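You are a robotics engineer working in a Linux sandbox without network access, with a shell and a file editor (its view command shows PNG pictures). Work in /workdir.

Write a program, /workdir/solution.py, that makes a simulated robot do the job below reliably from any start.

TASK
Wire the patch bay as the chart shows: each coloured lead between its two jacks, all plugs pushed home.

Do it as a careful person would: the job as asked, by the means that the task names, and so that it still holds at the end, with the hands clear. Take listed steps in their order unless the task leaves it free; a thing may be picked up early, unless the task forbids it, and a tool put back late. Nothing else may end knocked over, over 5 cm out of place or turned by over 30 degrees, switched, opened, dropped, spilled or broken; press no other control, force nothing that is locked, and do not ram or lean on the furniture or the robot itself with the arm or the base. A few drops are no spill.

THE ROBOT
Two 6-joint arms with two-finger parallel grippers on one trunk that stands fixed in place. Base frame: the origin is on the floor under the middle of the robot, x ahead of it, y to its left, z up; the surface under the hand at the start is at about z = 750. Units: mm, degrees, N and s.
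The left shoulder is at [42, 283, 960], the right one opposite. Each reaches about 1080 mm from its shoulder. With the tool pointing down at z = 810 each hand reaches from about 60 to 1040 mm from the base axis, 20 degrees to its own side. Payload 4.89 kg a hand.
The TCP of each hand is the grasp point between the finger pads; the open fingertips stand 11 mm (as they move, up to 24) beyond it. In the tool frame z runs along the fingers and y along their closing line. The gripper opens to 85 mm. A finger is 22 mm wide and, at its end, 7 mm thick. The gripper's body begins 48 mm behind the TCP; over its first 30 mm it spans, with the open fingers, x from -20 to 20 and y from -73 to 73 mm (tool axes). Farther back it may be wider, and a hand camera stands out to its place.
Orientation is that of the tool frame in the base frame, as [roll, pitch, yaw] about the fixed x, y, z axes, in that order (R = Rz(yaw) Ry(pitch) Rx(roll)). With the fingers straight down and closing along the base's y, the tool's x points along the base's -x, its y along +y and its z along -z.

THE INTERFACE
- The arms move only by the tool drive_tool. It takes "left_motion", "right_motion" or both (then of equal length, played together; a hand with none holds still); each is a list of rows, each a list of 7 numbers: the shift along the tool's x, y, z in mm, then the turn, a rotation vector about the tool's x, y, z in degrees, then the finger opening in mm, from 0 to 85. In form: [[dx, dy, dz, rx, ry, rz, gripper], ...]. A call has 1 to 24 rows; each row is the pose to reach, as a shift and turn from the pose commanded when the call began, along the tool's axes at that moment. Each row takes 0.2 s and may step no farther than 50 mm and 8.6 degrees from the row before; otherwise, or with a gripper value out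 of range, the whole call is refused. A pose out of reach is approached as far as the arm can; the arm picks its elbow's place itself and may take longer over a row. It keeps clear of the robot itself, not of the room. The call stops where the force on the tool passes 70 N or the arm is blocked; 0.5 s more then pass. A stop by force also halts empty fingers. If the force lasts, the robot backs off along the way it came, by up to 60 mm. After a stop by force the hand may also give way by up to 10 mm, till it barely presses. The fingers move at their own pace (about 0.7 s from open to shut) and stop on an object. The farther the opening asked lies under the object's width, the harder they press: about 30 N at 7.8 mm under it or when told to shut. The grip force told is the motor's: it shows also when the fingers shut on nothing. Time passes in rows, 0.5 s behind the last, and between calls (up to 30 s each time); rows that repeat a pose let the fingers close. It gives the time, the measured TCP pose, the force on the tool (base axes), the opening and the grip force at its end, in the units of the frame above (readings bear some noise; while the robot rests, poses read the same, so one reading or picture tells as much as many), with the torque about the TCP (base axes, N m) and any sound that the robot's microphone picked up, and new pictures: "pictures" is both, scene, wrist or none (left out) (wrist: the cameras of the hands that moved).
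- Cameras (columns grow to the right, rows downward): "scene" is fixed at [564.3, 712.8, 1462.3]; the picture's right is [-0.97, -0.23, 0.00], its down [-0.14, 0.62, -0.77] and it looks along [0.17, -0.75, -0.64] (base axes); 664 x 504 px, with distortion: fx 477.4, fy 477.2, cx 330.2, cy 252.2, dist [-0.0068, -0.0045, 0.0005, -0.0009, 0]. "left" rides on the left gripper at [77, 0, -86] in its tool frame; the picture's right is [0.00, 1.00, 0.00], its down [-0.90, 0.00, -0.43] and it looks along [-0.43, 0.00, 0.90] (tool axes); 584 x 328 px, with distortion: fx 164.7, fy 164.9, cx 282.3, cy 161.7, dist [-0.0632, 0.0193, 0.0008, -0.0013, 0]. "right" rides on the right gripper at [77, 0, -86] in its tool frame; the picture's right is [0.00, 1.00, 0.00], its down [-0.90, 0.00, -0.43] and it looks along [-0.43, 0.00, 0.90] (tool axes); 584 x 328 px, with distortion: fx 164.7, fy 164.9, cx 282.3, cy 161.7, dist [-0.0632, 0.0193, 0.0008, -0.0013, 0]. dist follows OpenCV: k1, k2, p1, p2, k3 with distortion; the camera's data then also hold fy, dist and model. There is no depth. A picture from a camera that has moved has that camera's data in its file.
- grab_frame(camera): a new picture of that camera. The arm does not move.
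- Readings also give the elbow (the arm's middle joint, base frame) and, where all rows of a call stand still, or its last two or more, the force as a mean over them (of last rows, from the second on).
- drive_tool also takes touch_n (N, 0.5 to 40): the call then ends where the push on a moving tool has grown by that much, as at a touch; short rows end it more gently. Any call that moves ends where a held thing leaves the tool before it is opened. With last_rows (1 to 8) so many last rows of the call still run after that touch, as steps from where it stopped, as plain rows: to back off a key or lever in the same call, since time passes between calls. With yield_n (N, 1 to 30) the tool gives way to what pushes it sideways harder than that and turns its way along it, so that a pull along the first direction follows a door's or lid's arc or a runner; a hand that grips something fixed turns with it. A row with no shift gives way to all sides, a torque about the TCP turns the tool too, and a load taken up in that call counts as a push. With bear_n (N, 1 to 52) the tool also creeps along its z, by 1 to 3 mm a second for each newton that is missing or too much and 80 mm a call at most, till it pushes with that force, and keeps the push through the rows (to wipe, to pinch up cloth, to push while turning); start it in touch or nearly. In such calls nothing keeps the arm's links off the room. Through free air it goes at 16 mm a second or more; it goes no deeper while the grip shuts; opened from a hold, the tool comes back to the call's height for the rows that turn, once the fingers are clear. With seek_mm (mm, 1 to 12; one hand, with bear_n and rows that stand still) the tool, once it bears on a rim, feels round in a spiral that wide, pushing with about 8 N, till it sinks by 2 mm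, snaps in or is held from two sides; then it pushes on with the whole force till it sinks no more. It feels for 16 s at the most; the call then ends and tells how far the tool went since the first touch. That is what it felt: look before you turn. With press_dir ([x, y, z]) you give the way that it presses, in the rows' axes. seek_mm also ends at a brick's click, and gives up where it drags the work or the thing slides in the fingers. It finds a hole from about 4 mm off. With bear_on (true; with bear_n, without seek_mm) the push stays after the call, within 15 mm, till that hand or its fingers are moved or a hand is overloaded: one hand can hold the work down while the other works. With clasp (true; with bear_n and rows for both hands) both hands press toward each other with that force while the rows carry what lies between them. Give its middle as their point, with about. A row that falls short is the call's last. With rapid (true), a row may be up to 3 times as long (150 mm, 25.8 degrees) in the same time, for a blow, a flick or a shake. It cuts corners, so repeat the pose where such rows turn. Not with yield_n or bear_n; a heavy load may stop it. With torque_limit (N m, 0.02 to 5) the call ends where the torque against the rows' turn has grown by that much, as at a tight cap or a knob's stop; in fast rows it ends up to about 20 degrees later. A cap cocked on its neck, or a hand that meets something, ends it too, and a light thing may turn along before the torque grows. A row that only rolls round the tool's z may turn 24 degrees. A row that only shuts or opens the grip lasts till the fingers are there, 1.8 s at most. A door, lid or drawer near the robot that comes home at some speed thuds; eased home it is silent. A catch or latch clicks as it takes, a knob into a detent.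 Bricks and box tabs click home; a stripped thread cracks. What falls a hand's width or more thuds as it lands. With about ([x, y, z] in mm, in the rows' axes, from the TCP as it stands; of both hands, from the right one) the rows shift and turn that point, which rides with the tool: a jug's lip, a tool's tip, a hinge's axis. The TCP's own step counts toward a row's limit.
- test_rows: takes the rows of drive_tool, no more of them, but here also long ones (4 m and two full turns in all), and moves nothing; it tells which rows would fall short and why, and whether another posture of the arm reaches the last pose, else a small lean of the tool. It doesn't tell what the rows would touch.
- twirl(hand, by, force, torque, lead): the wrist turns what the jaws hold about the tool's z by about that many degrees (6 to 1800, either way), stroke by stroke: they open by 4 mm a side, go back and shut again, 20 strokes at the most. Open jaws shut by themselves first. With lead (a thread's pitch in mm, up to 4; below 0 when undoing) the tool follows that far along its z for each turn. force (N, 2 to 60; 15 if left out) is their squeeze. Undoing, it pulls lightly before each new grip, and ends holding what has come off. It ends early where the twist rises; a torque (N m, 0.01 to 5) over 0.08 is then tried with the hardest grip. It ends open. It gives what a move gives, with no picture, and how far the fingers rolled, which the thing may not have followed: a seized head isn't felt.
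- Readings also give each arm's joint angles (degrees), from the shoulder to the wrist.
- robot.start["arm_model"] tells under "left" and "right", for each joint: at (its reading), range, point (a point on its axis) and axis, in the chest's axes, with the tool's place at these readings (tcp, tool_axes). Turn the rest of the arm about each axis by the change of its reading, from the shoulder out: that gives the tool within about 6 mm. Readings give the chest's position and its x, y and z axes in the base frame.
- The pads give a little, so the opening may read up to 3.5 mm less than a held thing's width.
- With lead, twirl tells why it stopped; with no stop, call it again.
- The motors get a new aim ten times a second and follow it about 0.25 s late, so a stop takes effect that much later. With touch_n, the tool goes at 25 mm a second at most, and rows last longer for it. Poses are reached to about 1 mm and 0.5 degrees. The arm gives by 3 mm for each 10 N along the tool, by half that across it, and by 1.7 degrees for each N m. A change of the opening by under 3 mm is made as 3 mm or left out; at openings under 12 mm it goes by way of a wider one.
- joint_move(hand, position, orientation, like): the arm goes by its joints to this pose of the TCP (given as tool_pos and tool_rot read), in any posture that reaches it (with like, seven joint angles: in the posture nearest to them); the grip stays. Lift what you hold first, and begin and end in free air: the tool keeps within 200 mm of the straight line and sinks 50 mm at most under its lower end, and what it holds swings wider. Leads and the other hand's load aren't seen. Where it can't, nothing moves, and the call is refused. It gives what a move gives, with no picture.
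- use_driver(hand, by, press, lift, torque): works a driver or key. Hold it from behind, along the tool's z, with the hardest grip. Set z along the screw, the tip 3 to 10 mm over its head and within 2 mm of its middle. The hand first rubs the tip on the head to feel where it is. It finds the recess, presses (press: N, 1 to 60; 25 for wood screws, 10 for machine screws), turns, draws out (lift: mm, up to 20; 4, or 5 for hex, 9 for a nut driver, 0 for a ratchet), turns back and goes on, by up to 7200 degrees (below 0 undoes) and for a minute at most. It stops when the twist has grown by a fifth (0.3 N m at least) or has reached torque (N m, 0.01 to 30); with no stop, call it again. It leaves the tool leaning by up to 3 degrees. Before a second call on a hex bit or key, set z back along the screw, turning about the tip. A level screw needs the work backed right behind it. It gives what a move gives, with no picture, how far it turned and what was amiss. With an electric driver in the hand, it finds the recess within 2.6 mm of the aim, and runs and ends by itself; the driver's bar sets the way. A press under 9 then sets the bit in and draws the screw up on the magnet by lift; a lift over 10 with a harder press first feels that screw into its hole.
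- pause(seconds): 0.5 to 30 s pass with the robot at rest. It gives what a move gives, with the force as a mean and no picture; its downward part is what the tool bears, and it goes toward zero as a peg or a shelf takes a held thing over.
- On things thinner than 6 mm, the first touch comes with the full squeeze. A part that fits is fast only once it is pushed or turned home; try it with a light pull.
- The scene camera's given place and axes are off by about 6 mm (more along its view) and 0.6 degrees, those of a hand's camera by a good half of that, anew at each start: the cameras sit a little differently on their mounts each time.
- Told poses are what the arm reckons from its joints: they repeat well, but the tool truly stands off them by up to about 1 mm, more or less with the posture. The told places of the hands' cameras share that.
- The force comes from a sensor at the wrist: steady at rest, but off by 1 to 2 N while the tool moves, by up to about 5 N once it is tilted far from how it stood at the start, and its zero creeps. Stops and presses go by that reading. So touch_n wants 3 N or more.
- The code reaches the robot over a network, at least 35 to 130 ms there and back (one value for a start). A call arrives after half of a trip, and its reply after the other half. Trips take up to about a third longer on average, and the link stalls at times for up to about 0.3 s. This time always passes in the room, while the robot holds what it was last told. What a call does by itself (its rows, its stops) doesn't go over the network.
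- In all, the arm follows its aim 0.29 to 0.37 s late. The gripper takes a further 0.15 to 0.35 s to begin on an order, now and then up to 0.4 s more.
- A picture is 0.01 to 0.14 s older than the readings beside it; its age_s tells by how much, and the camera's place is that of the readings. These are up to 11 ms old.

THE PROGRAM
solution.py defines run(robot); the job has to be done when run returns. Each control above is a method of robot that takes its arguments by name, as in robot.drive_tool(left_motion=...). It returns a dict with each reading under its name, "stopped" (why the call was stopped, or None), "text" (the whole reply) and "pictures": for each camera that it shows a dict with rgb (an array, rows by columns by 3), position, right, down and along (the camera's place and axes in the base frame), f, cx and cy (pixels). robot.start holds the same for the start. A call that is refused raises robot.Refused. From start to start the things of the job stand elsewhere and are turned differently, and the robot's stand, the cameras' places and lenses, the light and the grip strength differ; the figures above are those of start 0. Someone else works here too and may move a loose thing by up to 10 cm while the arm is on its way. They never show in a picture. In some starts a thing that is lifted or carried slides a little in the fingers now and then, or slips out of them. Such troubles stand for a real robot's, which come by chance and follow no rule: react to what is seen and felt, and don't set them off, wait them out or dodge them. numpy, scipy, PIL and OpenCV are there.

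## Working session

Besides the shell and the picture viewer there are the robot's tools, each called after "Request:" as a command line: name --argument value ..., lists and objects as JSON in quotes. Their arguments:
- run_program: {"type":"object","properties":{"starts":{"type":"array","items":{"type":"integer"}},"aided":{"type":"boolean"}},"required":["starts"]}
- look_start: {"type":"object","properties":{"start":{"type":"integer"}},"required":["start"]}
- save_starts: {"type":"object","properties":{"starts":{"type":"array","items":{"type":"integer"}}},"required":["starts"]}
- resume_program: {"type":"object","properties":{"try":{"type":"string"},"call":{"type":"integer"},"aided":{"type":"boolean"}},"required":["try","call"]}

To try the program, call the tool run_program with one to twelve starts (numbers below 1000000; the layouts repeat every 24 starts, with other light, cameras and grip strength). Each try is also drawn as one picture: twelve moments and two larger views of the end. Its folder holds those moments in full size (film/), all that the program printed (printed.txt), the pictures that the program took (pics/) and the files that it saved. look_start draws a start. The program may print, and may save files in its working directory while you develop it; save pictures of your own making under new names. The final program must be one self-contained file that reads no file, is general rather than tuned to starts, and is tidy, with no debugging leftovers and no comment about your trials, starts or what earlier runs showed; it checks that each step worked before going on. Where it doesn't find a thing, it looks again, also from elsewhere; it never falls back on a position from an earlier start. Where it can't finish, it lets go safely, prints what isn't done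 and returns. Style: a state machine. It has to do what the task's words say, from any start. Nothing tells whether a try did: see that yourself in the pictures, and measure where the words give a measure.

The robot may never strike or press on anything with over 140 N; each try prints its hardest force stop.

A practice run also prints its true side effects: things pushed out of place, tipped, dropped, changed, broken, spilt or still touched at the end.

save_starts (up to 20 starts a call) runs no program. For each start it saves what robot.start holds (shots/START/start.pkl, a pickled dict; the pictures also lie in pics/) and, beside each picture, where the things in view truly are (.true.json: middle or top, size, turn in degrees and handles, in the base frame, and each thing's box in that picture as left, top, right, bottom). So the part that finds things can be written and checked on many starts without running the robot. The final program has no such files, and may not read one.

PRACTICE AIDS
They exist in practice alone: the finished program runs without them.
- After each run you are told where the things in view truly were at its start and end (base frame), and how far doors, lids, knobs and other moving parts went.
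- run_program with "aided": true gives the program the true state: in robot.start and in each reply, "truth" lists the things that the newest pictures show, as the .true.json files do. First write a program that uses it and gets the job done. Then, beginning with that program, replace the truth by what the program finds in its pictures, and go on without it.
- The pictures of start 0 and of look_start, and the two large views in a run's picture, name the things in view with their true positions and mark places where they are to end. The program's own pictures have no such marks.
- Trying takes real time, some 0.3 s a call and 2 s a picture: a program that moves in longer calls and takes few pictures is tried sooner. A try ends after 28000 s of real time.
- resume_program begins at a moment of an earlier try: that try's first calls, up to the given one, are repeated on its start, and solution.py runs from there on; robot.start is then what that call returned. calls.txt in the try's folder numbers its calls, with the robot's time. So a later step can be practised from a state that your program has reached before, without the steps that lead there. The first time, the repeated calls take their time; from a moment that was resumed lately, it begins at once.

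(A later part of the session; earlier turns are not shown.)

```bash
cd /workdir; cat parts/a_base.py parts/b_hand.py parts/c_view.py
```

```text
"""Wire the patch bay as its chart shows."""
import collections
import contextlib
import copy
import dataclasses
import functools
import itertools

import cv2
import numpy as np
from scipy import ndimage, optimize, sparse
from scipy.sparse import csgraph
from scipy.spatial import ConvexHull, cKDTree
from scipy.spatial.transform import Rotation

# ---------------------------------------------------------------- parts (mm)

UP = np.array([0.0, 0.0, 1.0])
TABLE_Z = 750.0
BAY_HEIGHT, BAY_HALF = 52.0, np.array([178.0, 68.0])
COLUMNS, PITCH, ROW_GAP = 8, 40.0, 64.0
OUT, IN = 0, 1
JACKS = list(itertools.product((OUT, IN), range(COLUMNS)))
BARREL_R, BARREL_HALF, SHAFT, CONE = 7.0, 16.0, 30.0, 12.0
TIP = BARREL_HALF + SHAFT
CORD_R, CORD_LENGTH = 2.5, 248.0
LEG, LEG_GAP, ARCH_HEIGHT = 146.0, 40.0, 170.0
PANEL_Z = TABLE_Z + BAY_HEIGHT
CHART_WIDTH, CHART_LENGTH, CHART_LEAN = 420.0, 300.0, 30.0
CHART_PITCH, CHART_ROWS = 43.8, (221.0, 152.0)
CAMERA_AT = np.array([77.0, 0.0, -86.0])
CAMERA_TILT = 25.4
FAR = 99.0


class Setback(Exception):
    """A step did not work; the lead is looked at afresh."""


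class Snag(Setback):
    """A cord holds the hand back."""


# ------------------------------------------------------------------ geometry

def unit(v):
    v = np.asarray(v, float)
    return v / np.maximum(np.linalg.norm(v, axis=-1, keepdims=True), 1e-12)


def dot(a, b):
    return np.sum(a * b, axis=-1)


def flat(v):
    return np.asarray(v, float) * [1.0, 1.0, 0.0]


def heading(degrees):
    a = np.radians(degrees)
    return np.stack([np.cos(a), np.sin(a), np.zeros_like(a)], -1)


def bearing(v):
    return np.degrees(np.arctan2(v[..., 1], v[..., 0]))


def wrap(degrees, low=-180.0):
    return (degrees - low) % 360.0 + low


def angle_between(a, b):
    return np.degrees(np.arccos(np.clip(dot(unit(a), unit(b)), -1.0, 1.0)))


def spin(vector_degrees):
    return Rotation.from_rotvec(vector_degrees, degrees=True).as_matrix()


def spin_of(matrix):
    return Rotation.from_matrix(matrix).as_rotvec(degrees=True)


def swing(a, b):
    """The least rotation that turns one direction into another."""
    return spin(unit(np.cross(a, b)) * angle_between(a, b)[..., None])


def frame(z, x):
    """Axes (as columns) with the given z and an x as near as possible to the given one."""
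    z, x = np.broadcast_arrays(unit(z), np.asarray(x, float))
    x = unit(x - z * dot(x, z)[..., None])
    return np.stack([x, np.cross(z, x), z], -1)


def segment_distance(points, a, b):
    d = b - a
    t = np.clip(dot(points - a, d) / np.maximum(dot(d, d), 1e-9), 0.0, 1.0)
    return np.linalg.norm(points - a - t[..., None] * d, axis=-1)


def turned(R, vectors):
    return np.einsum("...ij,...j->...i", R, vectors)


def ramp(v, low, high):
    return np.clip((v - low) / (high - low), 0.0, 1.0)


class Box:
    def __init__(self, centre, axes, half):
        self.centre, self.axes, self.half = np.asarray(centre, float), axes, np.asarray(half, float)

    def distance(self, points):
        q = np.abs((points - self.centre) @ self.axes) - self.half
        beyond = np.maximum(q, 0.0)
        deepest = np.maximum(np.maximum(q[..., 0], q[..., 1]), q[..., 2])
        return np.sqrt(np.einsum("...i,...i->...", beyond, beyond)) + np.minimum(deepest, 0.0)

    def rim(self, spacing):
        """Points round the edge of the face that the box's third axis points to."""
        corners = self.half * np.array([[-1, -1, 1], [1, -1, 1], [1, 1, 1], [-1, 1, 1], [-1, -1, 1]])
        sides = [np.linspace(a, b, int(np.linalg.norm(b - a) / spacing), endpoint=False)
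                 for a, b in zip(corners, corners[1:])]
        return self.centre + np.concatenate(sides) @ self.axes.T


# ---------------------------------------------------------------- kinematics

class Kinematics:
    """Closed-form kinematics of one arm with its elbow up, from the robot's own arm model."""

    def __init__(self, start, hand):
        model = start["arm_model"][hand]
        chest = np.array(start["chest axes"], float).T
        origin = np.array(start["chest position"], float)
        self.used = [i for i, axis in enumerate(model["axis"]) if np.linalg.norm(axis) > 0.5]
        self.at = np.array(model["at"], float)[self.used]
        self.limits = np.array(model["range"], float)[self.used]
        point = np.array(model["point"], float)[self.used] @ chest.T + origin
        axis = unit(np.array(model["axis"], float)[self.used] @ chest.T)
        tcp = chest @ model["tcp"] + origin
        tool = chest @ np.array(model["tool_axes"], float).T
        self.base = point[0]
        pitch = unit(flat(axis[1]))
        ahead = np.cross(pitch, UP)
        self.upper = np.hypot((point[2] - point[1]) @ ahead, point[2][2] - point[1][2])
        self.fore = np.hypot((point[3] - point[2]) @ ahead, point[3][2] - point[2][2])
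        self.hand_length = abs((tcp - point[4]) @ tool[:, 2])
        wrist = tcp - self.hand_length * tool[:, 2]
        self.offset = (wrist - self.base) @ pitch
        self.wrist_link = np.linalg.norm(wrist - point[4])
        self.link_sign = np.sign(np.cross(tool[:, 2], pitch) @ (wrist - point[4]))
        self.signs = np.sign([axis[0] @ UP, axis[1] @ pitch, axis[2] @ pitch, axis[3] @ pitch,
                              axis[4] @ np.cross(pitch, tool[:, 2]), axis[5] @ tool[:, 2]])
        self.zero = self._angles(tcp, tool)[0]

    def _angles(self, p, R):
        """Geometric joint angles, spare reach and the places of elbow, both wrist knuckles and wrist."""
        z = R[..., 2]
        wrist = p - self.hand_length * z
        w = wrist - self.base
        span = np.maximum(np.hypot(w[..., 0], w[..., 1]), abs(self.offset) + 1.0)
        swing = bearing(w) - np.degrees(np.arcsin(self.offset / span))
        ahead = heading(swing)
        pitch = np.cross(UP, ahead)
        link = unit(np.cross(z, pitch)) * self.link_sign
        knuckle = wrist - self.wrist_link * link
        r, h = dot(knuckle - self.base, ahead), knuckle[..., 2] - self.base[2]
        d = np.hypot(r, h)
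        bend = np.arccos(np.clip((d * d - self.upper ** 2 - self.fore ** 2)
                                 / (2 * self.upper * self.fore), -1.0, 1.0))
        lift = np.arctan2(r, h) - np.arctan2(self.fore * np.sin(bend), self.upper + self.fore * np.cos(bend))
        nod = np.arctan2(dot(link, ahead), link[..., 2]) - lift - bend
        roll = np.degrees(np.arctan2(dot(R[..., 0], np.cross(z, link)), dot(R[..., 0], link)))
        angles = np.stack([swing, np.degrees(lift), np.degrees(bend), np.degrees(nod),
                           angle_between(z, pitch), roll], -1)
        elbow = self.base + self.upper * (np.sin(lift)[..., None] * ahead + np.cos(lift)[..., None] * UP)
        joints = np.stack([elbow, knuckle - self.offset * pitch, knuckle, wrist], -2)
        return angles, self.upper + self.fore - d, joints

    def solve(self, p, R):
        """Joint readings, the room left to the nearest limit (below 0: out of reach) and joint places."""
        angles, spare, joints = self._angles(np.asarray(p, float), R)
        q = wrap(self.at + self.signs * (angles - self.zero), self.limits.mean(1) - 180.0)
        room = np.minimum(q - self.limits[:, 0], self.limits[:, 1] - q).min(-1) - 2.0
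        upright = np.minimum(angles[..., 4], 180.0 - angles[..., 4]) - 18.0
        return q, np.minimum(np.minimum(room, upright), spare - 6.0), joints

    def pose(self, q):
        """TCP and tool axes at the given joint readings."""
        swing, lift, bend, nod, side, roll = np.moveaxis(self.zero + self.signs * (q - self.at), -1, 0)
        ahead = heading(swing)
        pitch = np.cross(UP, ahead)

        def leaning(degrees):
            a = np.radians(degrees)[..., None]
            return np.sin(a) * ahead + np.cos(a) * UP

        s, r = np.radians(side)[..., None], np.radians(roll)[..., None]
        link = leaning(lift + bend + nod)
        z = np.cos(s) * pitch + np.sin(s) * np.cross(pitch, link) * self.link_sign
        p = (self.base + self.upper * leaning(lift) + self.fore * leaning(lift + bend) + self.offset * pitch
             + self.wrist_link * link + self.hand_length * z)
        return p, frame(z, np.cos(r) * link + np.sin(r) * np.cross(z, link))


# ---------------------------------------------------------- shape of the hand

def fingertip_reach(opening):
    """How far the fingertips stand beyond the TCP."""
    return np.sqrt(57.5 ** 2 - (opening / 2 - 5.7) ** 2) - 33.2


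def hand_parts(opening):
    """Convex parts of the hand in tool axes, each as eight corners."""
    h, tip = opening / 2, fingertip_reach(opening)
    crank = np.radians(-7.0 + 52.0 * (1 - opening / 85))
    knee = np.array([30.6 + 31.5 * np.cos(crank), -83.5 + 31.5 * np.sin(crank)])

    def slab(x_low, y_low, z_low, x_high, y_high, z_high):
        return np.array([[sx * x, y, z] for x, ys, z in ((x_low, y_low, z_low), (x_high, y_high, z_high))
                         for sx in (-1, 1) for y in ys])

    finger = [slab(11, (h, h + 8), tip, 11, (h, h + 11), tip - 32),
              slab(11, (h, h + 11), tip - 32, 13.5, (h, h + 31), tip - 47),
              slab(19.5, (h + 1, h + 15), tip - 38, 19.5, (6, 20), -80),
              slab(13.5, (h + 18, h + 32), tip - 47, 12, (knee[0] - 8, knee[0] + 7), knee[1]),
              slab(14, (20, knee[0] + 7), knee[1], 14, (20, 40), -92)]
    palm = [slab(20, (-38, 38), -64, 34, (-38, 38), -82), slab(34, (-38, 38), -82, 38, (-38, 38), -142)]
    return finger + [part * [1, -1, 1] for part in finger] + palm


def camera_body():
    """The hand camera's housing and its stalk, in tool axes."""
    axes = spin([0.0, -CAMERA_TILT, 0.0])
    housing = [CAMERA_AT + axes @ [x, y, z] for z in (3, -28) for x in (-22, 22) for y in (-22, 22)]
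    stalk = [[x + dx, y, z] for x, z in ((80, -112), (36, -135)) for dx in (-10, 10) for y in (-10, 10)]
    return [np.array(housing), np.array(stalk, float)]


class HandShape:
    """Distances to the hand in tool axes. The gap between the fingers counts as part of it."""
    LOW, HIGH, STEP, NEAR = np.array([-80.0, -104.0, -190.0]), np.array([150.0, 104.0, 64.0]), 2.0, 36.0

    def __init__(self, opening):
        gap = [[x, y, z] for x in (-11, 11) for y in (-opening / 2, opening / 2) for z in (fingertip_reach(opening), -64)]
        self.gap = Box([0.0, 0.0, -22.0], np.eye(3), [14.0, opening / 2 + 3.0, 44.0])
        parts = hand_parts(opening) + camera_body()
        self.corners = np.unique(np.concatenate(parts).round(1), axis=0)
        self.field = np.full(self._cell(self.HIGH) + 1, FAR, np.float32)
        for part in parts + [np.array(gap, float)]:
            low = np.maximum(self._cell(part.min(0) - self.NEAR), 1)
            high = np.minimum(self._cell(part.max(0) + self.NEAR), np.array(self.field.shape) - 1)
            x, y, z = (self.LOW[k] + self.STEP * np.arange(low[k], high[k], dtype=np.float32) for k in range(3))
            planes = np.unique(ConvexHull(part).equations.round(4), axis=0)
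            faces = functools.reduce(np.maximum, (a * x[:, None, None] + b * y[:, None] + c * z + d for a, b, c, d in planes))
            beyond = [np.maximum(np.maximum(part[:, k].min() - v, v - part[:, k].max()), 0.0) for k, v in enumerate((x, y, z))]
            bounds = np.sqrt(beyond[0][:, None, None] ** 2 + beyond[1][:, None] ** 2 + beyond[2] ** 2)
            block = self.field[low[0]:high[0], low[1]:high[1], low[2]:high[2]]
            np.minimum(block, np.where(bounds > 0, np.maximum(faces, bounds), faces), out=block)

    def _cell(self, points):
        return np.rint((points - self.LOW) / self.STEP).astype(np.int32)

    def between_fingers(self, points):
        return np.all(np.abs(points - self.gap.centre) < self.gap.half, axis=-1)

    def distance(self, points):
        cell = np.clip(self._cell(points), 0, np.array(self.field.shape, np.int32) - 1)
        return self.field[cell[..., 0], cell[..., 1], cell[..., 2]]


hand_shape = functools.lru_cache(maxsize=None)(HandShape)


def arm_links(base, joints, p, R):
    """The arm's links as (one end, other end, radius, number of balls that fill it)."""
    elbow, outer, inner, wrist = np.moveaxis(joints, -2, 0)
    side, z = unit(inner - outer), R[..., 2]
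    return [(base + 138 * side, elbow + 138 * side, 60.0, 5), (elbow, elbow + 160 * side, 62.0, 3),
            (elbow - 15 * side, outer - 20 * side, 50.0, 8), (outer - 30 * side, inner, 48.0, 4),
            (inner + 30 * unit(inner - wrist), wrist, 48.0, 4), (wrist - 30 * z, p - 150 * z, 45.0, 4)]


def link_balls(links):
    centres = [a + (b - a) * t for a, b, _, count in links for t in np.linspace(0, 1, count)]
    return np.stack(centres, -2), np.concatenate([[radius] * count for _, _, radius, count in links])

# ------------------------------------------------------------------- pictures

MAT_TINT = np.array([0.905, 1.0, 0.81])
HUES = {"red": (3, 9), "orange": (25, 8), "yellow": (47, 10), "green": (135, 22),
        "blue": (218, 20), "purple": (278, 25)}
COLOURS = list(HUES) + ["white"]
CAMERA_AXES = spin([0.0, -CAMERA_TILT, 0.0]) @ np.array([[0, -1.0, 0], [1, 0, 0], [0, 0, 1]])


def mat_pixels(hsv):
    return (hsv[..., 0] > 60) & (hsv[..., 0] < 170) & (hsv[..., 1] > 0.08) & (hsv[..., 1] < 0.4) & (hsv[..., 2] > 0.14)


class Camera:
    """What is learnt of one camera: its colour cast and how it truly sits on its mount."""

    def __init__(self, name, picture):
        self.name = name
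        self.mount = np.zeros(6)
        self.gain, self.mat_level, self.mat_share = np.ones(3, np.float32), 0.45, 0.0
        self.balance(picture["rgb"])

    def balance(self, rgb):
        smooth = cv2.blur(rgb.astype(np.float32) / 255, (7, 7))
        mat = mat_pixels(cv2.cvtColor(smooth, cv2.COLOR_RGB2HSV))
        if mat.mean() > 0.05:
            tint = np.median(smooth[mat] / smooth[mat][:, 1:2], axis=0)
            self.mat_level = float(np.median(smooth[mat][:, 1]))
            if mat.mean() > 0.6 * self.mat_share:
                self.gain, self.mat_share = (MAT_TINT / tint).astype(np.float32), max(mat.mean(), self.mat_share)


class View:
    """One picture, with its geometry and the colours found in it."""

    def __init__(self, camera, picture, opening=None):
        self.camera = camera
        camera.balance(picture["rgb"])
        self.rgb = picture["rgb"].astype(np.float32) / 255 * camera.gain
        self.mat_level = camera.mat_level
        self.grey = self.rgb.mean(-1)
        self.hsv = cv2.cvtColor(cv2.GaussianBlur(self.rgb, (0, 0), 0.6), cv2.COLOR_RGB2HSV)
        self.told_place = np.array(picture["position"], float)
        self.told_axes = frame(picture["along"], picture["right"])
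        self.focal = np.array([picture["f"], picture.get("fy", picture["f"])], float)
        self.centre = np.array([picture["cx"], picture["cy"]], float)
        self.dist = np.array(picture.get("dist", np.zeros(5)), float)
        self.masks, self.layers = {}, {}
        self.on_chart = self.on_bay = np.zeros(self.grey.shape, np.float32)
        self.clear = np.ones(self.grey.shape, np.float32)
        if opening is not None:
            self._blank_fingers(opening)

    def _blank_fingers(self, opening):
        axes, place = CAMERA_AXES @ spin(self.camera.mount[3:]), CAMERA_AT + CAMERA_AXES @ self.camera.mount[:3]
        blocked = np.zeros(self.grey.shape, np.uint8)
        for part in hand_parts(opening):
            local = (part - place) @ axes
            local[:, 2] = np.maximum(local[:, 2], 12.0)
            corners = local[:, :2] / local[:, 2:]
            corners = np.where(np.linalg.norm(corners, axis=1, keepdims=True) < 2, self._pixels(local),
                               self.centre + 0.95 * self.focal * corners)
            cv2.fillConvexPoly(blocked, cv2.convexHull(corners.round().astype(np.int32)), 1)
        dark = cv2.dilate((self.hsv[..., 2] < 0.22).astype(np.uint8), np.ones((3, 3), np.uint8))
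        blocked = cv2.erode(blocked, np.ones((5, 5), np.uint8)) | cv2.dilate(blocked, np.ones((9, 9), np.uint8)) & dark
        self.clear[blocked > 0] = 0.0

    def pose(self, mount=None):
        mount = self.camera.mount if mount is None else mount
        return self.told_place + self.told_axes @ mount[:3], self.told_axes @ spin(mount[3:])

    def _pixels(self, local):
        xy = np.clip(local[..., :2] / np.maximum(local[..., 2:], 1e-3), -2.6, 2.6)
        x, y = xy[..., 0], xy[..., 1]
        k1, k2, p1, p2, k3 = self.dist
        r = x * x + y * y
        scale = np.maximum(1 + r * (k1 + r * (k2 + r * k3)), 0.8)
        bent = np.stack([x * scale + 2 * p1 * x * y + p2 * (r + 2 * x * x),
                         y * scale + p1 * (r + 2 * y * y) + 2 * p2 * x * y], -1)
        return np.where(local[..., 2:] > 1.0, bent * self.focal + self.centre, -1e4)

    def project(self, points, mount=None):
        place, axes = self.pose(mount)
        return self._pixels((np.asarray(points, float) - place) @ axes)

    def cover(self, points, border=2):
        """The pixels that a convex body with these points on it covers."""
        place, axes = self.pose()
        local = (points - place) @ axes
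        local = local[np.linalg.norm(local[:, :2], axis=1) < 2.6 * local[:, 2]]
        covered = np.zeros(self.grey.shape, np.uint8)
        if len(local) > 2:
            cv2.fillConvexPoly(covered, cv2.convexHull(self._pixels(local).round().astype(np.int32)), 1)
        return cv2.dilate(covered, np.ones((2 * border + 1,) * 2, np.uint8)).astype(np.float32)

    def sample(self, points, *images):
        """The images' values where the points show; 0 outside the picture."""
        uv = self.project(points).astype(np.float32)
        shape, count = uv.shape[:-1], uv[..., 0].size
        uv = np.pad(uv.reshape(-1, 2), ((0, -count % 256), (0, 0))).reshape(-1, 256, 2)
        values = [cv2.remap(image, uv, None, cv2.INTER_LINEAR).reshape((-1,) + image.shape[2:])[:count]
                  .reshape(shape + image.shape[2:]) for image in images]
        return values[0] if len(values) == 1 else values

    def core_hue(self):
        """The hue of the most vivid pixels nearby; the blurred edge of one lead may have the hue of another."""
        weight = (self.hsv[..., 1:2] * self.hsv[..., 2:] ** 0.5) ** 5 + 1e-7
        vivid = cv2.GaussianBlur(self.rgb * weight, (0, 0), 1.0) / cv2.GaussianBlur(weight, (0, 0), 1.0)[..., None]
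        return cv2.cvtColor(vivid, cv2.COLOR_RGB2HSV)[..., 0]

    def mask(self, colour):
        """How well each pixel fits a lead's colour, from 0 to 1."""
        if colour not in self.masks:
            hue, saturation, value = np.moveaxis(self.hsv, -1, 0)
            if colour == "shaded white":
                red, green, blue = np.moveaxis(cv2.GaussianBlur(self.rgb, (0, 0), 0.8) + 0.002, -1, 0)
                fit = (ramp(np.abs(red / green - 1.03), 0.1, 0.05) * ramp(np.abs(blue / red - 0.89), 0.11, 0.06)
                       * ramp(green / self.mat_level, 0.35, 0.55))
                fit = np.maximum(fit, self.mask("white"))
            elif colour == "white":
                red, green, blue = np.moveaxis(cv2.GaussianBlur(self.rgb, (0, 0), 0.6), -1, 0)
                level = np.minimum(np.minimum(red, green), blue) / self.mat_level
                above = cv2.morphologyEx(level, cv2.MORPH_TOPHAT, cv2.getStructuringElement(cv2.MORPH_ELLIPSE, (29, 29)))
                greenness = 1 - (red + blue) / np.maximum(2 * green, 0.02)
                fit = ramp(above, 0.15, 0.55) * ramp(saturation, 0.32, 0.22) * ramp(greenness, 0.125, 0.085)
            else:
                middle, width = HUES[colour]
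                chroma = saturation * value / (value + 0.03)
                off = np.maximum(np.abs(wrap(hue - middle)), np.abs(wrap(self.core_hue - middle)))
                fit = ramp(off, 1.5 * width, width) * ramp(value, 0.05, 0.11)
                fit = fit * (ramp(chroma, 0.26, 0.46) if colour == "green" else ramp(chroma, 0.16, 0.46))
            self.masks[colour] = fit.astype(np.float32)
        return self.masks[colour]

    def layer(self, colour, low=False):
        """A colour's mask and where it can be trusted; `low` is for things on the table, which the bay may hide."""
        if (colour, low) not in self.layers:
            others = np.max([self.mask(other) for other in HUES if other != colour], axis=0)
            solid = cv2.erode(others, np.ones((3, 3), np.uint8))
            known = self.clear * (1 - self.on_chart) * (1 - low * self.on_bay) * ramp(solid, 0.9, 0.6)
            own = self.mask("shaded white" if colour == "white" and not low else colour)
            self.layers[colour, low] = np.dstack([cv2.GaussianBlur(own, (0, 0), 0.7), known]).astype(np.float32)
        return self.layers[colour, low]

    def shades(self):
        """Brightness and tint, scaled so that a step of 1 is a clear edge; then how white a pixel is, and whether it shows."""
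        red, green, blue = np.moveaxis(np.log(cv2.GaussianBlur(self.rgb, (0, 0), 0.6) + 0.03), -1, 0)
        tints = cv2.GaussianBlur(np.dstack([red - blue, red + blue - 2 * green]), (0, 0), 0.8)
        white = (ramp(np.abs(tints[..., 0] - 0.06), 0.26, 0.14) * ramp(np.abs(tints[..., 1] + 0.04), 0.22, 0.12)
                 * ramp(self.grey / self.mat_level, 0.35, 0.6))
        return np.dstack([3.0 * green, 6.0 * tints, white * self.clear]).astype(np.float32)


def plane_grid(centre, axes, half, step):
    """Points on a plane; the first index runs along axes[:, 0], the second along axes[:, 1]."""
    a, b = (np.arange(-round(h / step), round(h / step) + 1) * step for h in half)
    return centre + a[:, None, None] * axes[:, 0] + b[None, :, None] * axes[:, 1]
```

```bash
cd /workdir; cat parts/d_room.py parts/e_leads.py | head -c 29500
```

```text
# ------------------------------------------------------------- table and bay

class Table:
    """The green top. Its axes point away from the robot and to the left; a wall runs along its right edge."""

    def __init__(self, views):
        step = 5.0
        grid = plane_grid(np.array([600.0, 0.0, TABLE_Z]), np.eye(3), (1100, 1400), step)
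        green = np.zeros(grid.shape[:2], bool)
        for view in views:
            hsv = cv2.cvtColor(cv2.blur(view.rgb, (3, 3)), cv2.COLOR_RGB2HSV)
            mat = mat_pixels(hsv) & (hsv[..., 1] > 0.13) & (np.abs(hsv[..., 0] - 95) < 25)
            place = view.pose()[0]
            steep = np.linalg.norm(flat(grid - place), axis=-1) < 2.2 * (place[2] - TABLE_Z)
            green |= ndimage.binary_opening((view.sample(grid, mat * view.clear) > 0.5) & steep, np.ones((5, 5)))
        labels, count = ndimage.label(ndimage.binary_closing(green, np.ones((9, 9))))
        if count == 0:
            raise Setback("the table is not in view")
        points = grid[labels == 1 + np.argmax(np.bincount(labels.ravel())[1:])]

        def extent(yaw):
            local = points @ frame(UP, heading(yaw))
            return np.percentile(local[:, :2], [0.3, 99.7], axis=0) + [[-4.0], [4.0]]

        def edge_sharpness(yaw):
            local = points @ frame(UP, heading(yaw))
            counts = [np.histogram(local[:, k], np.arange(-2000, 2000, 10.0))[0] for k in (0, 1)]
            return sum(np.sum(np.diff(ndimage.gaussian_filter1d(c.astype(float), 1.5)) ** 2) for c in counts)

        facing = bearing(points.mean(0))
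        yaw = max(facing + np.arange(-44, 45, 0.5), key=edge_sharpness)
        self.axes = frame(UP, heading(yaw))
        (self.front, self.right), (self.back, self.left) = extent(yaw)

    def point(self, depth, side, height=0.0):
        return self.axes @ [depth, side, TABLE_Z + height]

    def block(self, depths, sides, heights):
        low, high = (self.point(*corner) for corner in zip(depths, sides, heights))
        return Box((low + high) / 2, self.axes, np.abs((high - low) @ self.axes) / 2)

    def surroundings(self):
        """The top, the wall on the right with the board that hangs on it, and the things kept along the back."""
        far = 3000.0
        return [self.block((-far, far), (-far, far), (-far, 0.0)),
                self.block((-far, far), (-far, self.right + 12), (-far, far)),
                self.block((self.front - 345, self.front + 345), (-far, self.right + 70), (242.0, far)),
                self.block((self.front + 660, far), (-far, far), (-far, 280.0))]

    def margin(self, points):
        """Distance to the nearest edge, below 0 off the table."""
        depth, side, _ = np.moveaxis(points @ self.axes, -1, 0)
        return np.min([depth - self.front, self.back - depth, side - self.right, self.left - side], axis=0)


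def ring_response(image, step):
    """Peaks at bright rings with a dark hole, in a top view with `step` mm a pixel."""
    n = int(12 / step)
    radius = np.hypot(*np.mgrid[-n:n + 1, -n:n + 1]) * step
    level = np.sqrt(np.maximum(image, 0.0))

    def zone(weight):
        return cv2.filter2D(level, -1, (weight / weight.sum()).astype(np.float32))

    hole = zone(ramp(radius, 3.5, 2.0))
    ring = ramp(np.abs(radius - 6.2), 2.4, 1.2)
    around = zone(ramp(np.abs(radius - 11.0), 1.8, 0.8))
    y, x = np.mgrid[-n:n + 1, -n:n + 1]
    halves = [zone(ring * (side >= 0)) for side in (x, -x, y, -y)]
    return 0.5 * (np.min(halves, axis=0) + zone(ring)) - 0.6 * hole - 0.4 * around


class Bay:
    """The patch bay. Its axes run along the rows to the right, from the IN row to the OUT row, and up."""

    def __init__(self, centre, yaw):
        self.centre, self.yaw = np.array(centre, float), float(yaw)

    @property
    def axes(self):
        return frame(UP, heading(self.yaw))

    def jack(self, jack):
        row, column = jack
        return self.centre + self.axes @ [(column - (COLUMNS - 1) / 2) * PITCH, (0.5 - row) * ROW_GAP, 0.0]

    def bottom(self, jack):
        return self.jack(jack) - SHAFT * UP

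    def jacks(self):
        return np.array([self.jack(j) for j in JACKS])

    def box(self):
        return Box(self.centre - UP * BAY_HEIGHT / 2, self.axes, np.r_[BAY_HALF, BAY_HEIGHT / 2])

    def sunk(self, tips):
        """How deep these tips would be in the case, where there is no jack to take them."""
        off_jack = np.linalg.norm(flat(tips[..., None, :] - self.jacks()), axis=-1).min(-1)
        return np.maximum(-2.0 - self.box().distance(tips), 0.0) * ramp(off_jack, 4.0, 8.0)


def match_pattern(layers, size, pattern, yaws, edge):
    """Slides a weighted pattern of (layer, cell offset, weight) over top views: (cell, yaw, strength)."""
    n = size - 2 * edge
    best = (None, 0.0, -np.inf)
    for yaw in yaws:
        total = np.zeros((n, n), np.float32)
        for layer, offset, weight in pattern(yaw):
            i, j = np.round(offset[:2]).astype(int) + edge
            total += weight * layers[layer][i:i + n, j:j + n]
        i, j = np.unravel_index(np.argmax(total), total.shape)
        if total[i, j] > best[2]:
            best = ((i + edge, j + edge), yaw, float(total[i, j]))
    return best


def search_bay(views, centre, half, yaws, seated, step=2.0, slack=0):
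    """Best match in the views of the open jacks and the plugs that are seated, each within the slack: (bay, strength)."""
    grid = plane_grid(flat(centre) + UP * PANEL_Z, np.eye(3), (half + 190, half + 190), step)
    layers, disc = collections.defaultdict(float), cv2.getStructuringElement(cv2.MORPH_ELLIPSE, (2 * int(slack / step) + 1,) * 2)
    for view in views:
        grey, clear = view.sample(grid, view.grey, view.clear)
        shown = {colour: 0.05 * view.sample(grid + UP * BARREL_HALF, view.mask(colour)) for colour in seated.values()}
        shown[None] = np.clip(ring_response(grey, step), -0.02, 0.1) * (cv2.erode(clear, np.ones((9, 9))) > 0.9)
        for key, layer in shown.items():
            layers[key] += cv2.GaussianBlur(cv2.dilate(layer, disc), (0, 0), 0.8 + slack / 3) / len(views)

    def pattern(yaw):
        bay = Bay(np.zeros(3), yaw)
        return ([(seated.get(jack), bay.jack(jack) / step, 1 / len(JACKS)) for jack in JACKS]
                + [(None, bay.jack(beyond) / step, -1 / len(JACKS)) for beyond in itertools.product((OUT, IN), (-1, COLUMNS))])

    cell, yaw, strength = match_pattern(layers, len(grid), pattern, yaws, int(190 / step))
    return Bay(grid[cell], yaw), strength


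def sight_jacks(view, bay, reach=5.0, skip=()):
    """The open jacks that show clearly near their expected places: [(view, jack, pixel)]."""
    step, found = 0.5, []
    place = view.pose()[0]
    for jack in JACKS:
        way = bay.jack(jack) - place
        if jack in skip or angle_between(way, -UP) > 58 or np.linalg.norm(way) > 340:
            continue
        grid = plane_grid(bay.jack(jack), bay.axes, (reach + 12, reach + 12), step)
        grey, clear = view.sample(grid, view.grey, view.clear)
        response = ring_response(grey, step)[24:-24, 24:-24]
        i, j = np.unravel_index(np.argmax(response), response.shape)
        inside = 0 < i < len(response) - 1 and 0 < j < len(response) - 1
        if not inside or response[i, j] < 0.1 or clear[i + 4:i + 45, j + 4:j + 45].min() < 0.9:
            continue
        shift = [0.5 * (a - c) / (a - 2 * b + c - 1e-9) for a, b, c in (response[i - 1:i + 2, j], response[i, j - 1:j + 2])]
        found.append((view, jack, view.project(grid[i + 24, j + 24] + step * bay.axes[:, :2] @ shift)))
    return found


def fit_bay(sightings, bay, camera=None):
    """The bay's pose that explains the sightings; with a camera given, that camera's mount is fitted too."""
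    groups = [(view, list(group)) for view, group in itertools.groupby(sightings, key=lambda s: s[0])]
    slack = np.r_[0.8, 0.8, 0.8, 0.15, 0.15, 0.15]

    def misfit(x):
        trial = Bay(bay.centre + x[:3], bay.yaw + x[3])
        parts = [x[:4] / [30.0, 30.0, 0.2, 5.0], x[4:10] / np.r_[3.0, 3.0, 5.0, 0.4, 0.4, 0.4]]
        for k, (view, group) in enumerate(groups):
            own = x[10 + 6 * k:16 + 6 * k]
            mount = (x[4:10] if view.camera is camera else view.camera.mount) + own * slack
            error = view.project([trial.jack(jack) for _, jack, _ in group], mount) - [pixel for _, _, pixel in group]
            parts += [np.arcsinh(error.ravel() / 0.4), own * 2.0]
        return np.concatenate(parts)

    x = optimize.least_squares(misfit, np.r_[np.zeros(4), camera.mount if camera else np.zeros(6), np.zeros(6 * len(groups))]).x
    if camera is not None:
        camera.mount = x[4:10]
    return Bay(bay.centre + flat(x[:3]), bay.yaw + x[3])


# ---------------------------------------------------------------------- chart

class Chart:
    """The leaning chart. Its axes run to the right, up its face and out of it."""

    def __init__(self, foot, yaw):
        self.foot, self.yaw = np.array(foot, float), float(yaw)
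        self.axes = frame(UP, heading(yaw)) @ spin([90.0 - CHART_LEAN, 0.0, 0.0])

    def spot(self, row, column):
        return self.foot + self.axes @ [(column - (COLUMNS - 1) / 2) * CHART_PITCH, CHART_ROWS[row], 0.0]

    def pattern(self):
        """The printed jacks count for a place, the paper between them against it."""
        spots = [(row, self.spot(row, column), 1 / len(JACKS)) for row, column in JACKS]
        return spots + [(row, self.spot(row, column - 0.5), -1 / len(JACKS))
                        for row in (OUT, IN) for column in range(COLUMNS + 1)]

    def box(self, border=0.0):
        """The board with the stand behind it."""
        return Box(self.foot + self.axes @ [0.0, CHART_LENGTH / 2, -100.0], self.axes,
                   np.array([CHART_WIDTH / 2, CHART_LENGTH / 2, 100.0]) + border)

    def read(self, view):
        """The wiring {colour: its two jacks}, or None if this view does not show it beyond doubt."""
        patch = plane_grid(np.zeros(3), self.axes, (2.0, 2.0), 2.0).reshape(-1, 3)
        wiring = {}
        for row, column in JACKS:
            spot = self.spot(row, column) + patch
            beside = np.concatenate([self.spot(row, column + side) + patch for side in (-0.5, 0.5)])
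            if view.sample(np.concatenate([spot, beside]), view.clear).min() < 0.9:
                return None
            fits = {colour: view.sample(spot, view.mask(colour)).mean() for colour in HUES}
            colour = max(fits, key=fits.get)
            if fits[colour] < 0.4:
                shade = view.sample(spot, view.grey).mean() / max(np.median(view.sample(beside, view.grey)), 0.01)
                colour = "white" if shade > 0.9 else None
            if colour:
                wiring.setdefault(colour, []).append((row, column))
        return wiring if wiring and all(len(jacks) == 2 for jacks in wiring.values()) else None


def ink(view):
    return cv2.GaussianBlur(np.max([view.mask(colour) for colour in HUES], axis=0), (0, 0), 1.6) * view.clear


def search_chart(view, centre, half, yaws, step=3.0):
    """Best match of the printed jack map in one view: (chart, strength)."""
    grid = plane_grid(flat(centre) + UP * TABLE_Z, np.eye(3), (half + 240, half + 240), step)
    image = ink(view)
    layers = [view.sample(grid + UP * Chart(np.zeros(3), 0.0).spot(row, 0)[2], image) for row in (OUT, IN)]
    cell, yaw, strength = match_pattern(
        layers, len(grid), lambda yaw: [(row, spot / step, weight) for row, spot, weight in Chart(np.zeros(3), yaw).pattern()],
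        yaws, int(240 / step))
    return Chart(grid[cell], yaw), strength


# ------------------------------------------------------------ plugs and leads

LYING_Z = TABLE_Z + BARREL_R
HANG_GAP, HANG_DROP = 45.0, 56.0
ALONG_CORD = np.linspace(0, np.pi, 27)


def beads(points, radii):
    """Balls that stand for a thin thing: rows of x, y, z and radius."""
    points = np.reshape(points, (-1, 3))
    return np.c_[points, np.broadcast_to(radii, len(points))]


NO_BEADS = beads(np.zeros((0, 3)), 0.0)


class Plug:
    """The middle of a plug's barrel and the direction of its tip."""

    def __init__(self, centre, axis, score=1.0):
        self.centre, self.axis, self.score = np.array(centre, float), unit(axis), float(score)

    def at(self, along):
        return self.centre + np.multiply.outer(along, self.axis)

    def beads(self):
        return beads(self.at([-25, -19, -11, -4, 4, 11, 22, 32, 42]), [4.5, 5, 7, 7, 7, 7, 3.2, 3.2, 3.2])

    def distance(self, points):
        return segment_distance(points, self.at(-BARREL_HALF - CONE), self.at(TIP))


def seated_plug(bay, jack):
    return Plug(bay.jack(jack) + UP * BARREL_HALF, -UP)


def arch(first, second):
    """Evenly spaced points where the cord between two standing plugs should run."""
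    t = np.linspace(0, 1, len(ALONG_CORD))[:, None]
    a, b = first.at(-BARREL_HALF - CONE), second.at(-BARREL_HALF - CONE)
    curves = [(1 - t) ** 3 * a + 3 * t * (1 - t) ** 2 * (a - k * first.axis) + 3 * t * t * (1 - t) * (b - k * second.axis)
              + t ** 3 * b for k in range(40, 200, 8)]
    curve = min(curves, key=lambda c: abs(np.linalg.norm(np.diff(c, axis=0), axis=1).sum() - CORD_LENGTH))
    run = np.r_[0.0, np.cumsum(np.linalg.norm(np.diff(curve, axis=0), axis=1))]
    return np.stack([np.interp(t[:, 0] * run[-1], run, curve[:, k]) for k in range(3)], -1)


class Sag:
    """How a standing cord departs from its arch, and the doubt that is left about it."""
    MODES = np.stack([np.sin(ALONG_CORD) * np.sin(k * ALONG_CORD) / k for k in (1, 2, 3)], -1)

    def __init__(self, bends=np.zeros((3, 3)), doubt=10.0):
        self.bends, self.doubt = bends, doubt

    def beads(self, curve):
        return beads(curve + self.MODES @ self.bends, CORD_R + self.doubt * np.sin(ALONG_CORD) ** 2)

    def refit(self, views, colour, curve):
        """The sag that the views show, or this one if they show too little of the cord."""
        layers, chance, bends = [], np.random.default_rng(0), self.bends
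        for view in views:
            own, known = np.moveaxis(view.layer(colour), -1, 0)
            own = own * (known if colour == "white" else view.clear)
            pixels = cv2.distanceTransform((own < 0.35).astype(np.uint8), cv2.DIST_L2, 3)
            scale = np.linalg.norm(curve.mean(0) - view.pose()[0]) / view.focal[0]
            layers.append(np.dstack([np.minimum(pixels * scale, 25.0), np.maximum(known, own)]).astype(np.float32))

        def misfit(points):
            gap, known = np.moveaxis([view.sample(points, layer) for view, layer in zip(views, layers)], -1, 0)
            return (gap * known + 4.0 * (1 - known)).mean((0, -1)), known.sum(0)

        for size in np.geomspace(25.0, 1.5, 12):
            tries = bends + chance.normal(size=(200, 3, 3)) * size
            curves = curve + self.MODES @ tries
            stretch = np.linalg.norm(np.diff(curves, axis=1), axis=2).sum(1) - CORD_LENGTH
            cost = misfit(curves)[0] + (stretch / 25.0) ** 2 + ((tries - self.bends) ** 2).sum((1, 2)) / 70.0 ** 2
            bends = tries[np.argsort(cost)[:16]].mean(0)
        gap, known = misfit(curve + self.MODES @ bends)
        return Sag(bends, 3.0 + 7.0 * ramp(gap, 2.0, 5.0)) if np.mean(known > 1.5) > 0.7 and gap < 6.0 else self


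# A plug's outline: along its axis, across it, which end face bulges there, the outward normal, and a weight.
OUTLINE = np.array([(along, side * BARREL_R, 0, 0, side, 1.0) for along in (-13, -6.5, 0, 6.5, 13) for side in (-1, 1)]
                   + [(along, side * 4.5, 0, 0, side, 0.8) for along in (-21, -27) for side in (-1, 1)]
                   + [(BARREL_HALF, side * across, 1, 1, 0, 1.0) for across in (4.2, 5.2) for side in (-1, 1)]
                   + [(-BARREL_HALF, side * 6.3, -1, -1, 0, 0.5) for side in (-1, 1)])


def contrast_fit(view, edge, step, body):
    """The fit of a white plug before things that may be white too: it must be even along its barrel and change at its outline."""
    count, weight = len(OUTLINE), OUTLINE[:, -1] / OUTLINE[:, -1].sum()
    inside, outside, body = np.split(view.sample(np.concatenate([edge - step, edge + step, body], 1), view.shades), [count, 2 * count], axis=1)
    seen = view.sample(edge, view.clear) * weight
    change = (inside - outside)[..., :3]
    change = np.linalg.norm(change, axis=-1) * np.where(change[..., 0] > 0, 1.0, 0.6)
    lines = np.stack([inside[:, 0:10:2, 0], inside[:, 1:10:2, 0]], 1)
    uneven = np.minimum(np.abs(np.diff(lines, axis=-1)).mean((1, 2)) + np.abs(np.diff(body[..., 0], axis=-1)).mean(1), 1.0)
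    fit = dot(seen, (0.3 + 0.7 * inside[..., 3]) * np.tanh(1.4 * change))
    return fit - seen.sum(1) * (0.06 + 0.4 * uneven + 0.4 * (1 - body[..., 3]).mean(1)), seen.sum(1)


def outline_fit(view, colour, centres, axes, reach, low):
    """How well plugs at these poses explain one view (0 to 1), and how much of their outline it shows."""
    eye = view.pose()[0]
    ray = unit(centres - eye)
    across = unit(np.cross(axes, ray))
    onward = np.cross(ray, across)
    along, side, face, normal_onward, normal_across, weight = OUTLINE.T
    bulge = np.abs(dot(axes, ray))[:, None] * face * np.sqrt(BARREL_R ** 2 - side ** 2)
    edge = (centres[:, None] + axes[:, None] * along[:, None] + across[:, None] * side[:, None]
            + onward[:, None] * bulge[..., None])
    pixel = np.linalg.norm(centres - eye, axis=1) / view.focal[0]
    step = ((onward[:, None] * normal_onward[:, None] + across[:, None] * normal_across[:, None])
            * np.maximum(reach, 1.7 * pixel)[:, None, None])
    ends = centres[:, None] + axes[:, None] * np.array([[-33.0], [-10.0], [0.0], [10.0], [36.0], [54.0]])
    if colour == "white" and not low:
        return contrast_fit(view, edge, step, ends[:, 1:4])
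    values = view.sample(np.concatenate([edge - step, edge + step, ends], 1), view.layer(colour, low))
    (inside, outside, ends), n = np.split(values, [len(side), 2 * len(side)], axis=1), weight.sum()
    seen = inside[..., 1] * (0.4 + 0.6 * outside[..., 1]) * weight
    cord, body, past = ends[:, 0, 0] * ends[:, 0, 1], ends[:, 1:4], ends[:, 4:, 0] * ends[:, 4:, 1]
    hollow = ((1 - body[..., 0]) * body[..., 1]).mean(1)
    fit = (dot(seen, inside[..., 0] - outside.prod(-1)) / n + 0.08 * cord - 0.3 * hollow
           - 0.08 * past @ ([0.0, 2.0] if colour == "white" else [1.0, 1.0]))
    return fit, seen.sum(1) / n


def plug_scores(views, colour, centres, axes, reach=0.0, low=False):
    fits, seen = np.mean([outline_fit(view, colour, centres, axes, reach, low) for view in views], axis=0)
    return fits / (0.4 + 0.6 * seen)


def refine_plug(views, colour, plug, lying=False, spread=3.0, rounds=11, bay=None):
    """Moves the plug to where it fits the views best; a lying plug stays flat on the table, and no tip sinks into a given bay."""
    chance = np.random.default_rng(0)
    free = np.array([1.0, 1.0, 0.0 if lying else 1.0])
    centre, axis = plug.centre, unit(plug.axis * free)
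    if lying:
        centre = flat(centre) + UP * LYING_Z
    for k in range(rounds):
        size = spread * (0.12 / spread) ** (k / (rounds - 1))
        centres = centre + chance.normal(size=(120, 3)) * size * free
        axes = unit(axis + chance.normal(size=(120, 3)) * size / 14 * free)
        sunk = bay.sunk(centres + TIP * axes) if bay else 0.0
        best = np.argsort(plug_scores(views, colour, centres, axes, size, lying) - 0.03 * sunk)[-12:]
        centre, axis = centres[best].mean(0), unit(axes[best].mean(0))
    return Plug(centre, axis, plug_scores(views, colour, centre[None], axis[None], low=lying)[0])


def stoutness(view, colour, spots, low):
    """How far the colour round each spot is as thick as a barrel, and whether the view shows the spot."""
    layer = view.layer(colour, low)
    inner = cv2.distanceTransform((layer[..., 0] > 0.4).astype(np.uint8), cv2.DIST_L2, 3)
    depth, known = np.moveaxis(view.sample(spots, np.dstack([inner, layer[..., 1]])), -1, 0)
    radius = depth * np.linalg.norm(spots - view.pose()[0], axis=-1) / view.focal[0]
    return ramp(radius, 1.5, 7.0) * known, known


def spread_out(points, merit, spacing, count):
    """Indices of the best points that keep their spacing from one another."""
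    left, chosen = np.argsort(-merit), []
    spacing = np.broadcast_to(spacing, len(points))
    while len(left) and len(chosen) < count:
        chosen.append(left[0])
        left = left[np.linalg.norm(points[left] - points[left[0]], axis=1) > spacing[left[0]]]
    return np.array(chosen, int)


def sphere(count):
    height = np.linspace(-1, 1, count)
    return heading(np.arange(count) * 137.508) * np.sqrt(1 - height ** 2)[:, None] + UP * height[:, None]


def find_plugs(views, colour, spots, lying):
    """The plugs of a colour whose barrels lie near some of the spots, the clearest first."""
    stout, known = np.sum([stoutness(view, colour, spots, lying) for view in views], axis=0)
    merit = stout / (0.7 * known + 0.3 * len(views))
    spots, merit = spots[merit > 0.3], merit[merit > 0.3]
    ways = heading(np.arange(0.0, 360.0, 8.0)) if lying else sphere(260)
    axes, shifts = np.repeat(ways, 3, axis=0), np.tile([-7.0, 0.0, 7.0], len(ways))[:, None]
    guesses = []
    for spot in spots[spread_out(spots, merit, 7.0, 14)]:
        scores = plug_scores(views, colour, spot + axes * shifts, axes, 3.5, lying)
        best = np.argmax(scores)
        guesses.append(Plug(spot + axes[best] * shifts[best], axes[best], scores[best]))
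    plugs = []
    for guess in sorted(guesses, key=lambda g: -g.score)[:7]:
        if guess.score > 0.2 and all(np.linalg.norm(guess.centre - plug.centre) > 8 or dot(guess.axis, plug.axis) < 0.8
                                     for plug in plugs):
            plugs.append(refine_plug(views, colour, guess, lying))
    found = []
    for plug in sorted(plugs, key=lambda p: -p.score):
        if plug.score > 0.35 and all(other.distance(plug.centre) > 10 for other in found):
            found.append(plug)
    return found


def settle_plug(views, colour, plug, spread=2.0):
    """Refines a plug on the table, which lies flat unless the views clearly show it raised."""
    lying = refine_plug(views, colour, plug, True, spread)
    if len(views) < 2:
        return lying
    raised = refine_plug(views, colour, plug, False, spread)
    flat_score = plug_scores(views, colour, lying.centre[None], lying.axis[None])[0]
    lifted = raised.centre[2] > LYING_Z + 3.0 and raised.score > flat_score + 0.05
    return raised if lifted else lying


def hanging_plug(view, colour, held):
    """The second plug of a lead that hangs from an upright one, or None if it does not show."""
    way, gap, drop, tilt = (grid.reshape(-1, 1) for grid in np.mgrid[0:360:4.0, -15:16:3.0, -18:100:6.0, -0.2:0.3:0.2])
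    gap = gap + 22.0 * ramp(drop, 10.0, 50.0)
    centres = held.centre + heading(way[:, 0]) * (HANG_GAP + gap) - UP * (HANG_DROP + drop)
    axes = unit(-UP - tilt * heading(way[:, 0]))
    scores = plug_scores([view], colour, centres, axes, 3.0)
    best = np.argmax(scores - 0.03 * np.hypot(gap[:, 0] / 10.0, drop[:, 0] / 25.0))
    note("   hanging", (centres[best] - held.centre).round(), tilt[best].round(1), round(scores[best], 2), against(Plug(centres[best], axes[best]), view, colour))  #D
    return Plug(centres[best], axes[best], scores[best]) if scores[best] > 0.5 else None


def stands(plug, bay):
    """Whether a plug stands on its tip on the panel, or in a jack's mouth."""
    return angle_between(plug.axis, -UP) < 50.0 and bay.box().distance(plug.at(TIP)) < 10.0


def absence(views, colour, plug, slack):
    """How clearly the views show that a plug is not within the slack of its place, from 0 to 1."""
    shifts = slack * np.mgrid[-1:1.1:0.25, -1:1.1:0.25, -0.5:0.6:0.5].reshape(3, -1).T
    barrels = plug.at(np.array([-12.0, -4.0, 4.0, 12.0])) + shifts[:, None]
    own, known = np.moveaxis([view.sample(barrels, view.layer(colour)) for view in views], -1, 0)
    return ((1 - own) * known).mean((0, 2)).min()


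def standing_plugs(views, colour, bay, anchor):
    """Plugs that stand on their tips on the panel near a seated one, and lean more or less toward it."""
    ways = sphere(300)[240:]
    spots = plane_grid(flat(anchor.centre), bay.axes, (100.0, 100.0), 4.0).reshape(-1, 3)
    spots = spots[np.linalg.norm(flat(spots - anchor.centre), axis=1) > 16.0]
    spots, axes = np.repeat(spots, len(ways), axis=0), np.tile(-ways, (len(spots), 1))
    centres = spots + UP * (PANEL_Z - 1.0 - TIP * axes[:, 2:])
    likely = (bay.box().distance(centres + TIP * axes) < 2.0) & (dot(flat(axes), unit(flat(spots - anchor.centre))) > -0.15)
    centres, axes = centres[likely], axes[likely]
    likely = np.mean([view.sample(centres, view.layer(colour)) @ [1.0, -1.0] for view in views], axis=0) > -0.45
    centres, axes = centres[likely], axes[likely]
    if len(centres) == 0:
        return []
    scores = plug_scores(views, colour, centres, axes, 3.0)
    guesses = spread_out(np.c_[centres, 25.0 * axes], scores, 9.0, 5)
    plugs = [refine_plug(views, colour, Plug(centres[k], axes[k]), bay=bay) for k in guesses if scores[k] > 0.15]
    return [plug for plug in plugs if stands(plug, bay) and plug.score > 0.35]


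def loose_plugs(views, colour, bay, anchor):
    """Plugs near a seated one, those that stand on the panel first; others count only if they show very clearly."""
    plugs = standing_plugs(views, colour, bay, anchor)
    if max((plug.score for plug in plugs), default=0.0) < 0.65:
        spots = anchor.centre + np.mgrid[-150:151:4.5, -150:151:4.5, -62:60:4.5].reshape(3, -1).T
        spots = spots[(anchor.distance(spots) > 12.0) & (bay.box().distance(spots) > 4.0)]
        plugs += [plug for plug in find_plugs(views, colour, spots, False) if plug.score > 0.55 and bay.sunk(plug.at(TIP)) < 6.0]
    plugs = sorted((plug for plug in plugs if anchor.distance(plug.centre) > 11.0), key=lambda plug: -plug.score - 0.08 * stands(plug, bay))
    note("   second", [((p.centre - anchor.centre) @ bay.axes).round().tolist() + [round(p.score, 2), (p.axis @ bay.axes)[:2].round(2).tolist()] for p in plugs[:3]])  #D
    return plugs


def trace_lead(views, colour, table, floor, step):
    """Beads along the lead that shows over a grid just above the table (NaN where none can lie)."""
    heights, usable = np.arange(TABLE_Z + CORD_R, TABLE_Z + 42.0, 1.5), np.isfinite(floor[..., 0])
    middle, found = floor[usable].mean(0), NO_BEADS
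    for view in sorted(views, key=lambda v: angle_between(v.pose()[0] - middle, UP)):
        eye, fit = view.pose()[0], np.zeros(usable.shape)
        fit[usable] = view.sample(floor[usable], view.layer(colour, True)).prod(-1)
        filled = ndimage.binary_opening(fit > 0.3, np.ones((2, 2))) if step < 3 else fit > 0.3
        radius = (ndimage.distance_transform_edt(filled) - 0.5) * step
        if radius.max() > 24.0:
            filled &= ndimage.distance_transform_edt(radius <= 24.0) * step > 45.0
        merit = radius + 6.0 * ndimage.gaussian_filter(fit, 2.5 / step)
        ridge = filled & (merit > ndimage.maximum_filter(merit, 3) - 1.2)
        if not ridge.any():
            continue
        chosen = spread_out(floor[ridge], merit[ridge], np.maximum(radius[ridge] + 1.5, 6.5), 200)
        spots, radii = floor[ridge][chosen], np.clip(radius[ridge][chosen] - 1.0, CORD_R, BARREL_R)
        rays = eye + (spots - eye)[:, None] * ((heights - eye[2]) / (middle[2] - eye[2]))[:, None]
        agreement, known = np.zeros((2,) + rays.shape[:2])
        for other in views:
            if other is not view:
                layer = other.layer(colour, True)
                own, shown = np.moveaxis(other.sample(rays, cv2.GaussianBlur(layer, (0, 0), 0.8)), -1, 0)
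                agreement, known = agreement + own * shown, known + shown
        agreement = (agreement + 0.25 * 0.3) / (known + 0.25)
        neighbours = np.exp(-0.5 * (np.linalg.norm(spots[:, None] - spots, axis=-1) / 9.0) ** 2)
        smooth = neighbours @ agreement / neighbours.sum(1, keepdims=True) - 0.003 * np.abs(heights - LYING_Z)
        best = np.arange(len(spots)), np.argmax(smooth, axis=1)
        new = beads(rays[best], radii)
        explained = segment_distance(found[:, None, :3], rays[:, 0], rays[:, -1]) < found[:, 3:] + 4.0
        found = np.concatenate([found, new[(agreement[best] > 0.2) & ~explained.any(0)]])
    inner = table.margin(found[:, :3]) > 14.0
    if not inner.any():
        return NO_BEADS
    found = found[cKDTree(found[inner, :3]).query(found[:, :3])[0] < 25.0]
    gaps = np.linalg.norm(found[:, None, :3] - found[:, :3], axis=-1)
    labels = csgraph.connected_components(gaps < 20.0)[1]
    sizes = np.bincount(labels, found[:, 3] / CORD_R * (table.margin(found[:, :3]) > 14.0))
    near = gaps[labels == np.argmax(sizes)].min(0) < 55.0
    return found[np.isin(labels, labels[near]) & (sizes[labels] > 6.5)]


def lying_plugs(views, colour, trace):
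    """The plugs of a traced lead, as far as they can be made out."""
    stout = flat(trace[trace[:, 3] > 3.5, :3]) + UP * LYING_Z
    if len(stout) == 0:
        return []
    spots = (stout[:, None] + plane_grid(np.zeros(3), np.eye(3), (3, 3), 3.0).reshape(-1, 3)).reshape(-1, 3)
    plugs = [settle_plug(views, colour, plug) for plug in find_plugs(views, colour, spots, True)[:2]]
    return [plug for plug in plugs if plug.score > 0.5]


class Lead:
    """A lead on the table: beads along its cor
```

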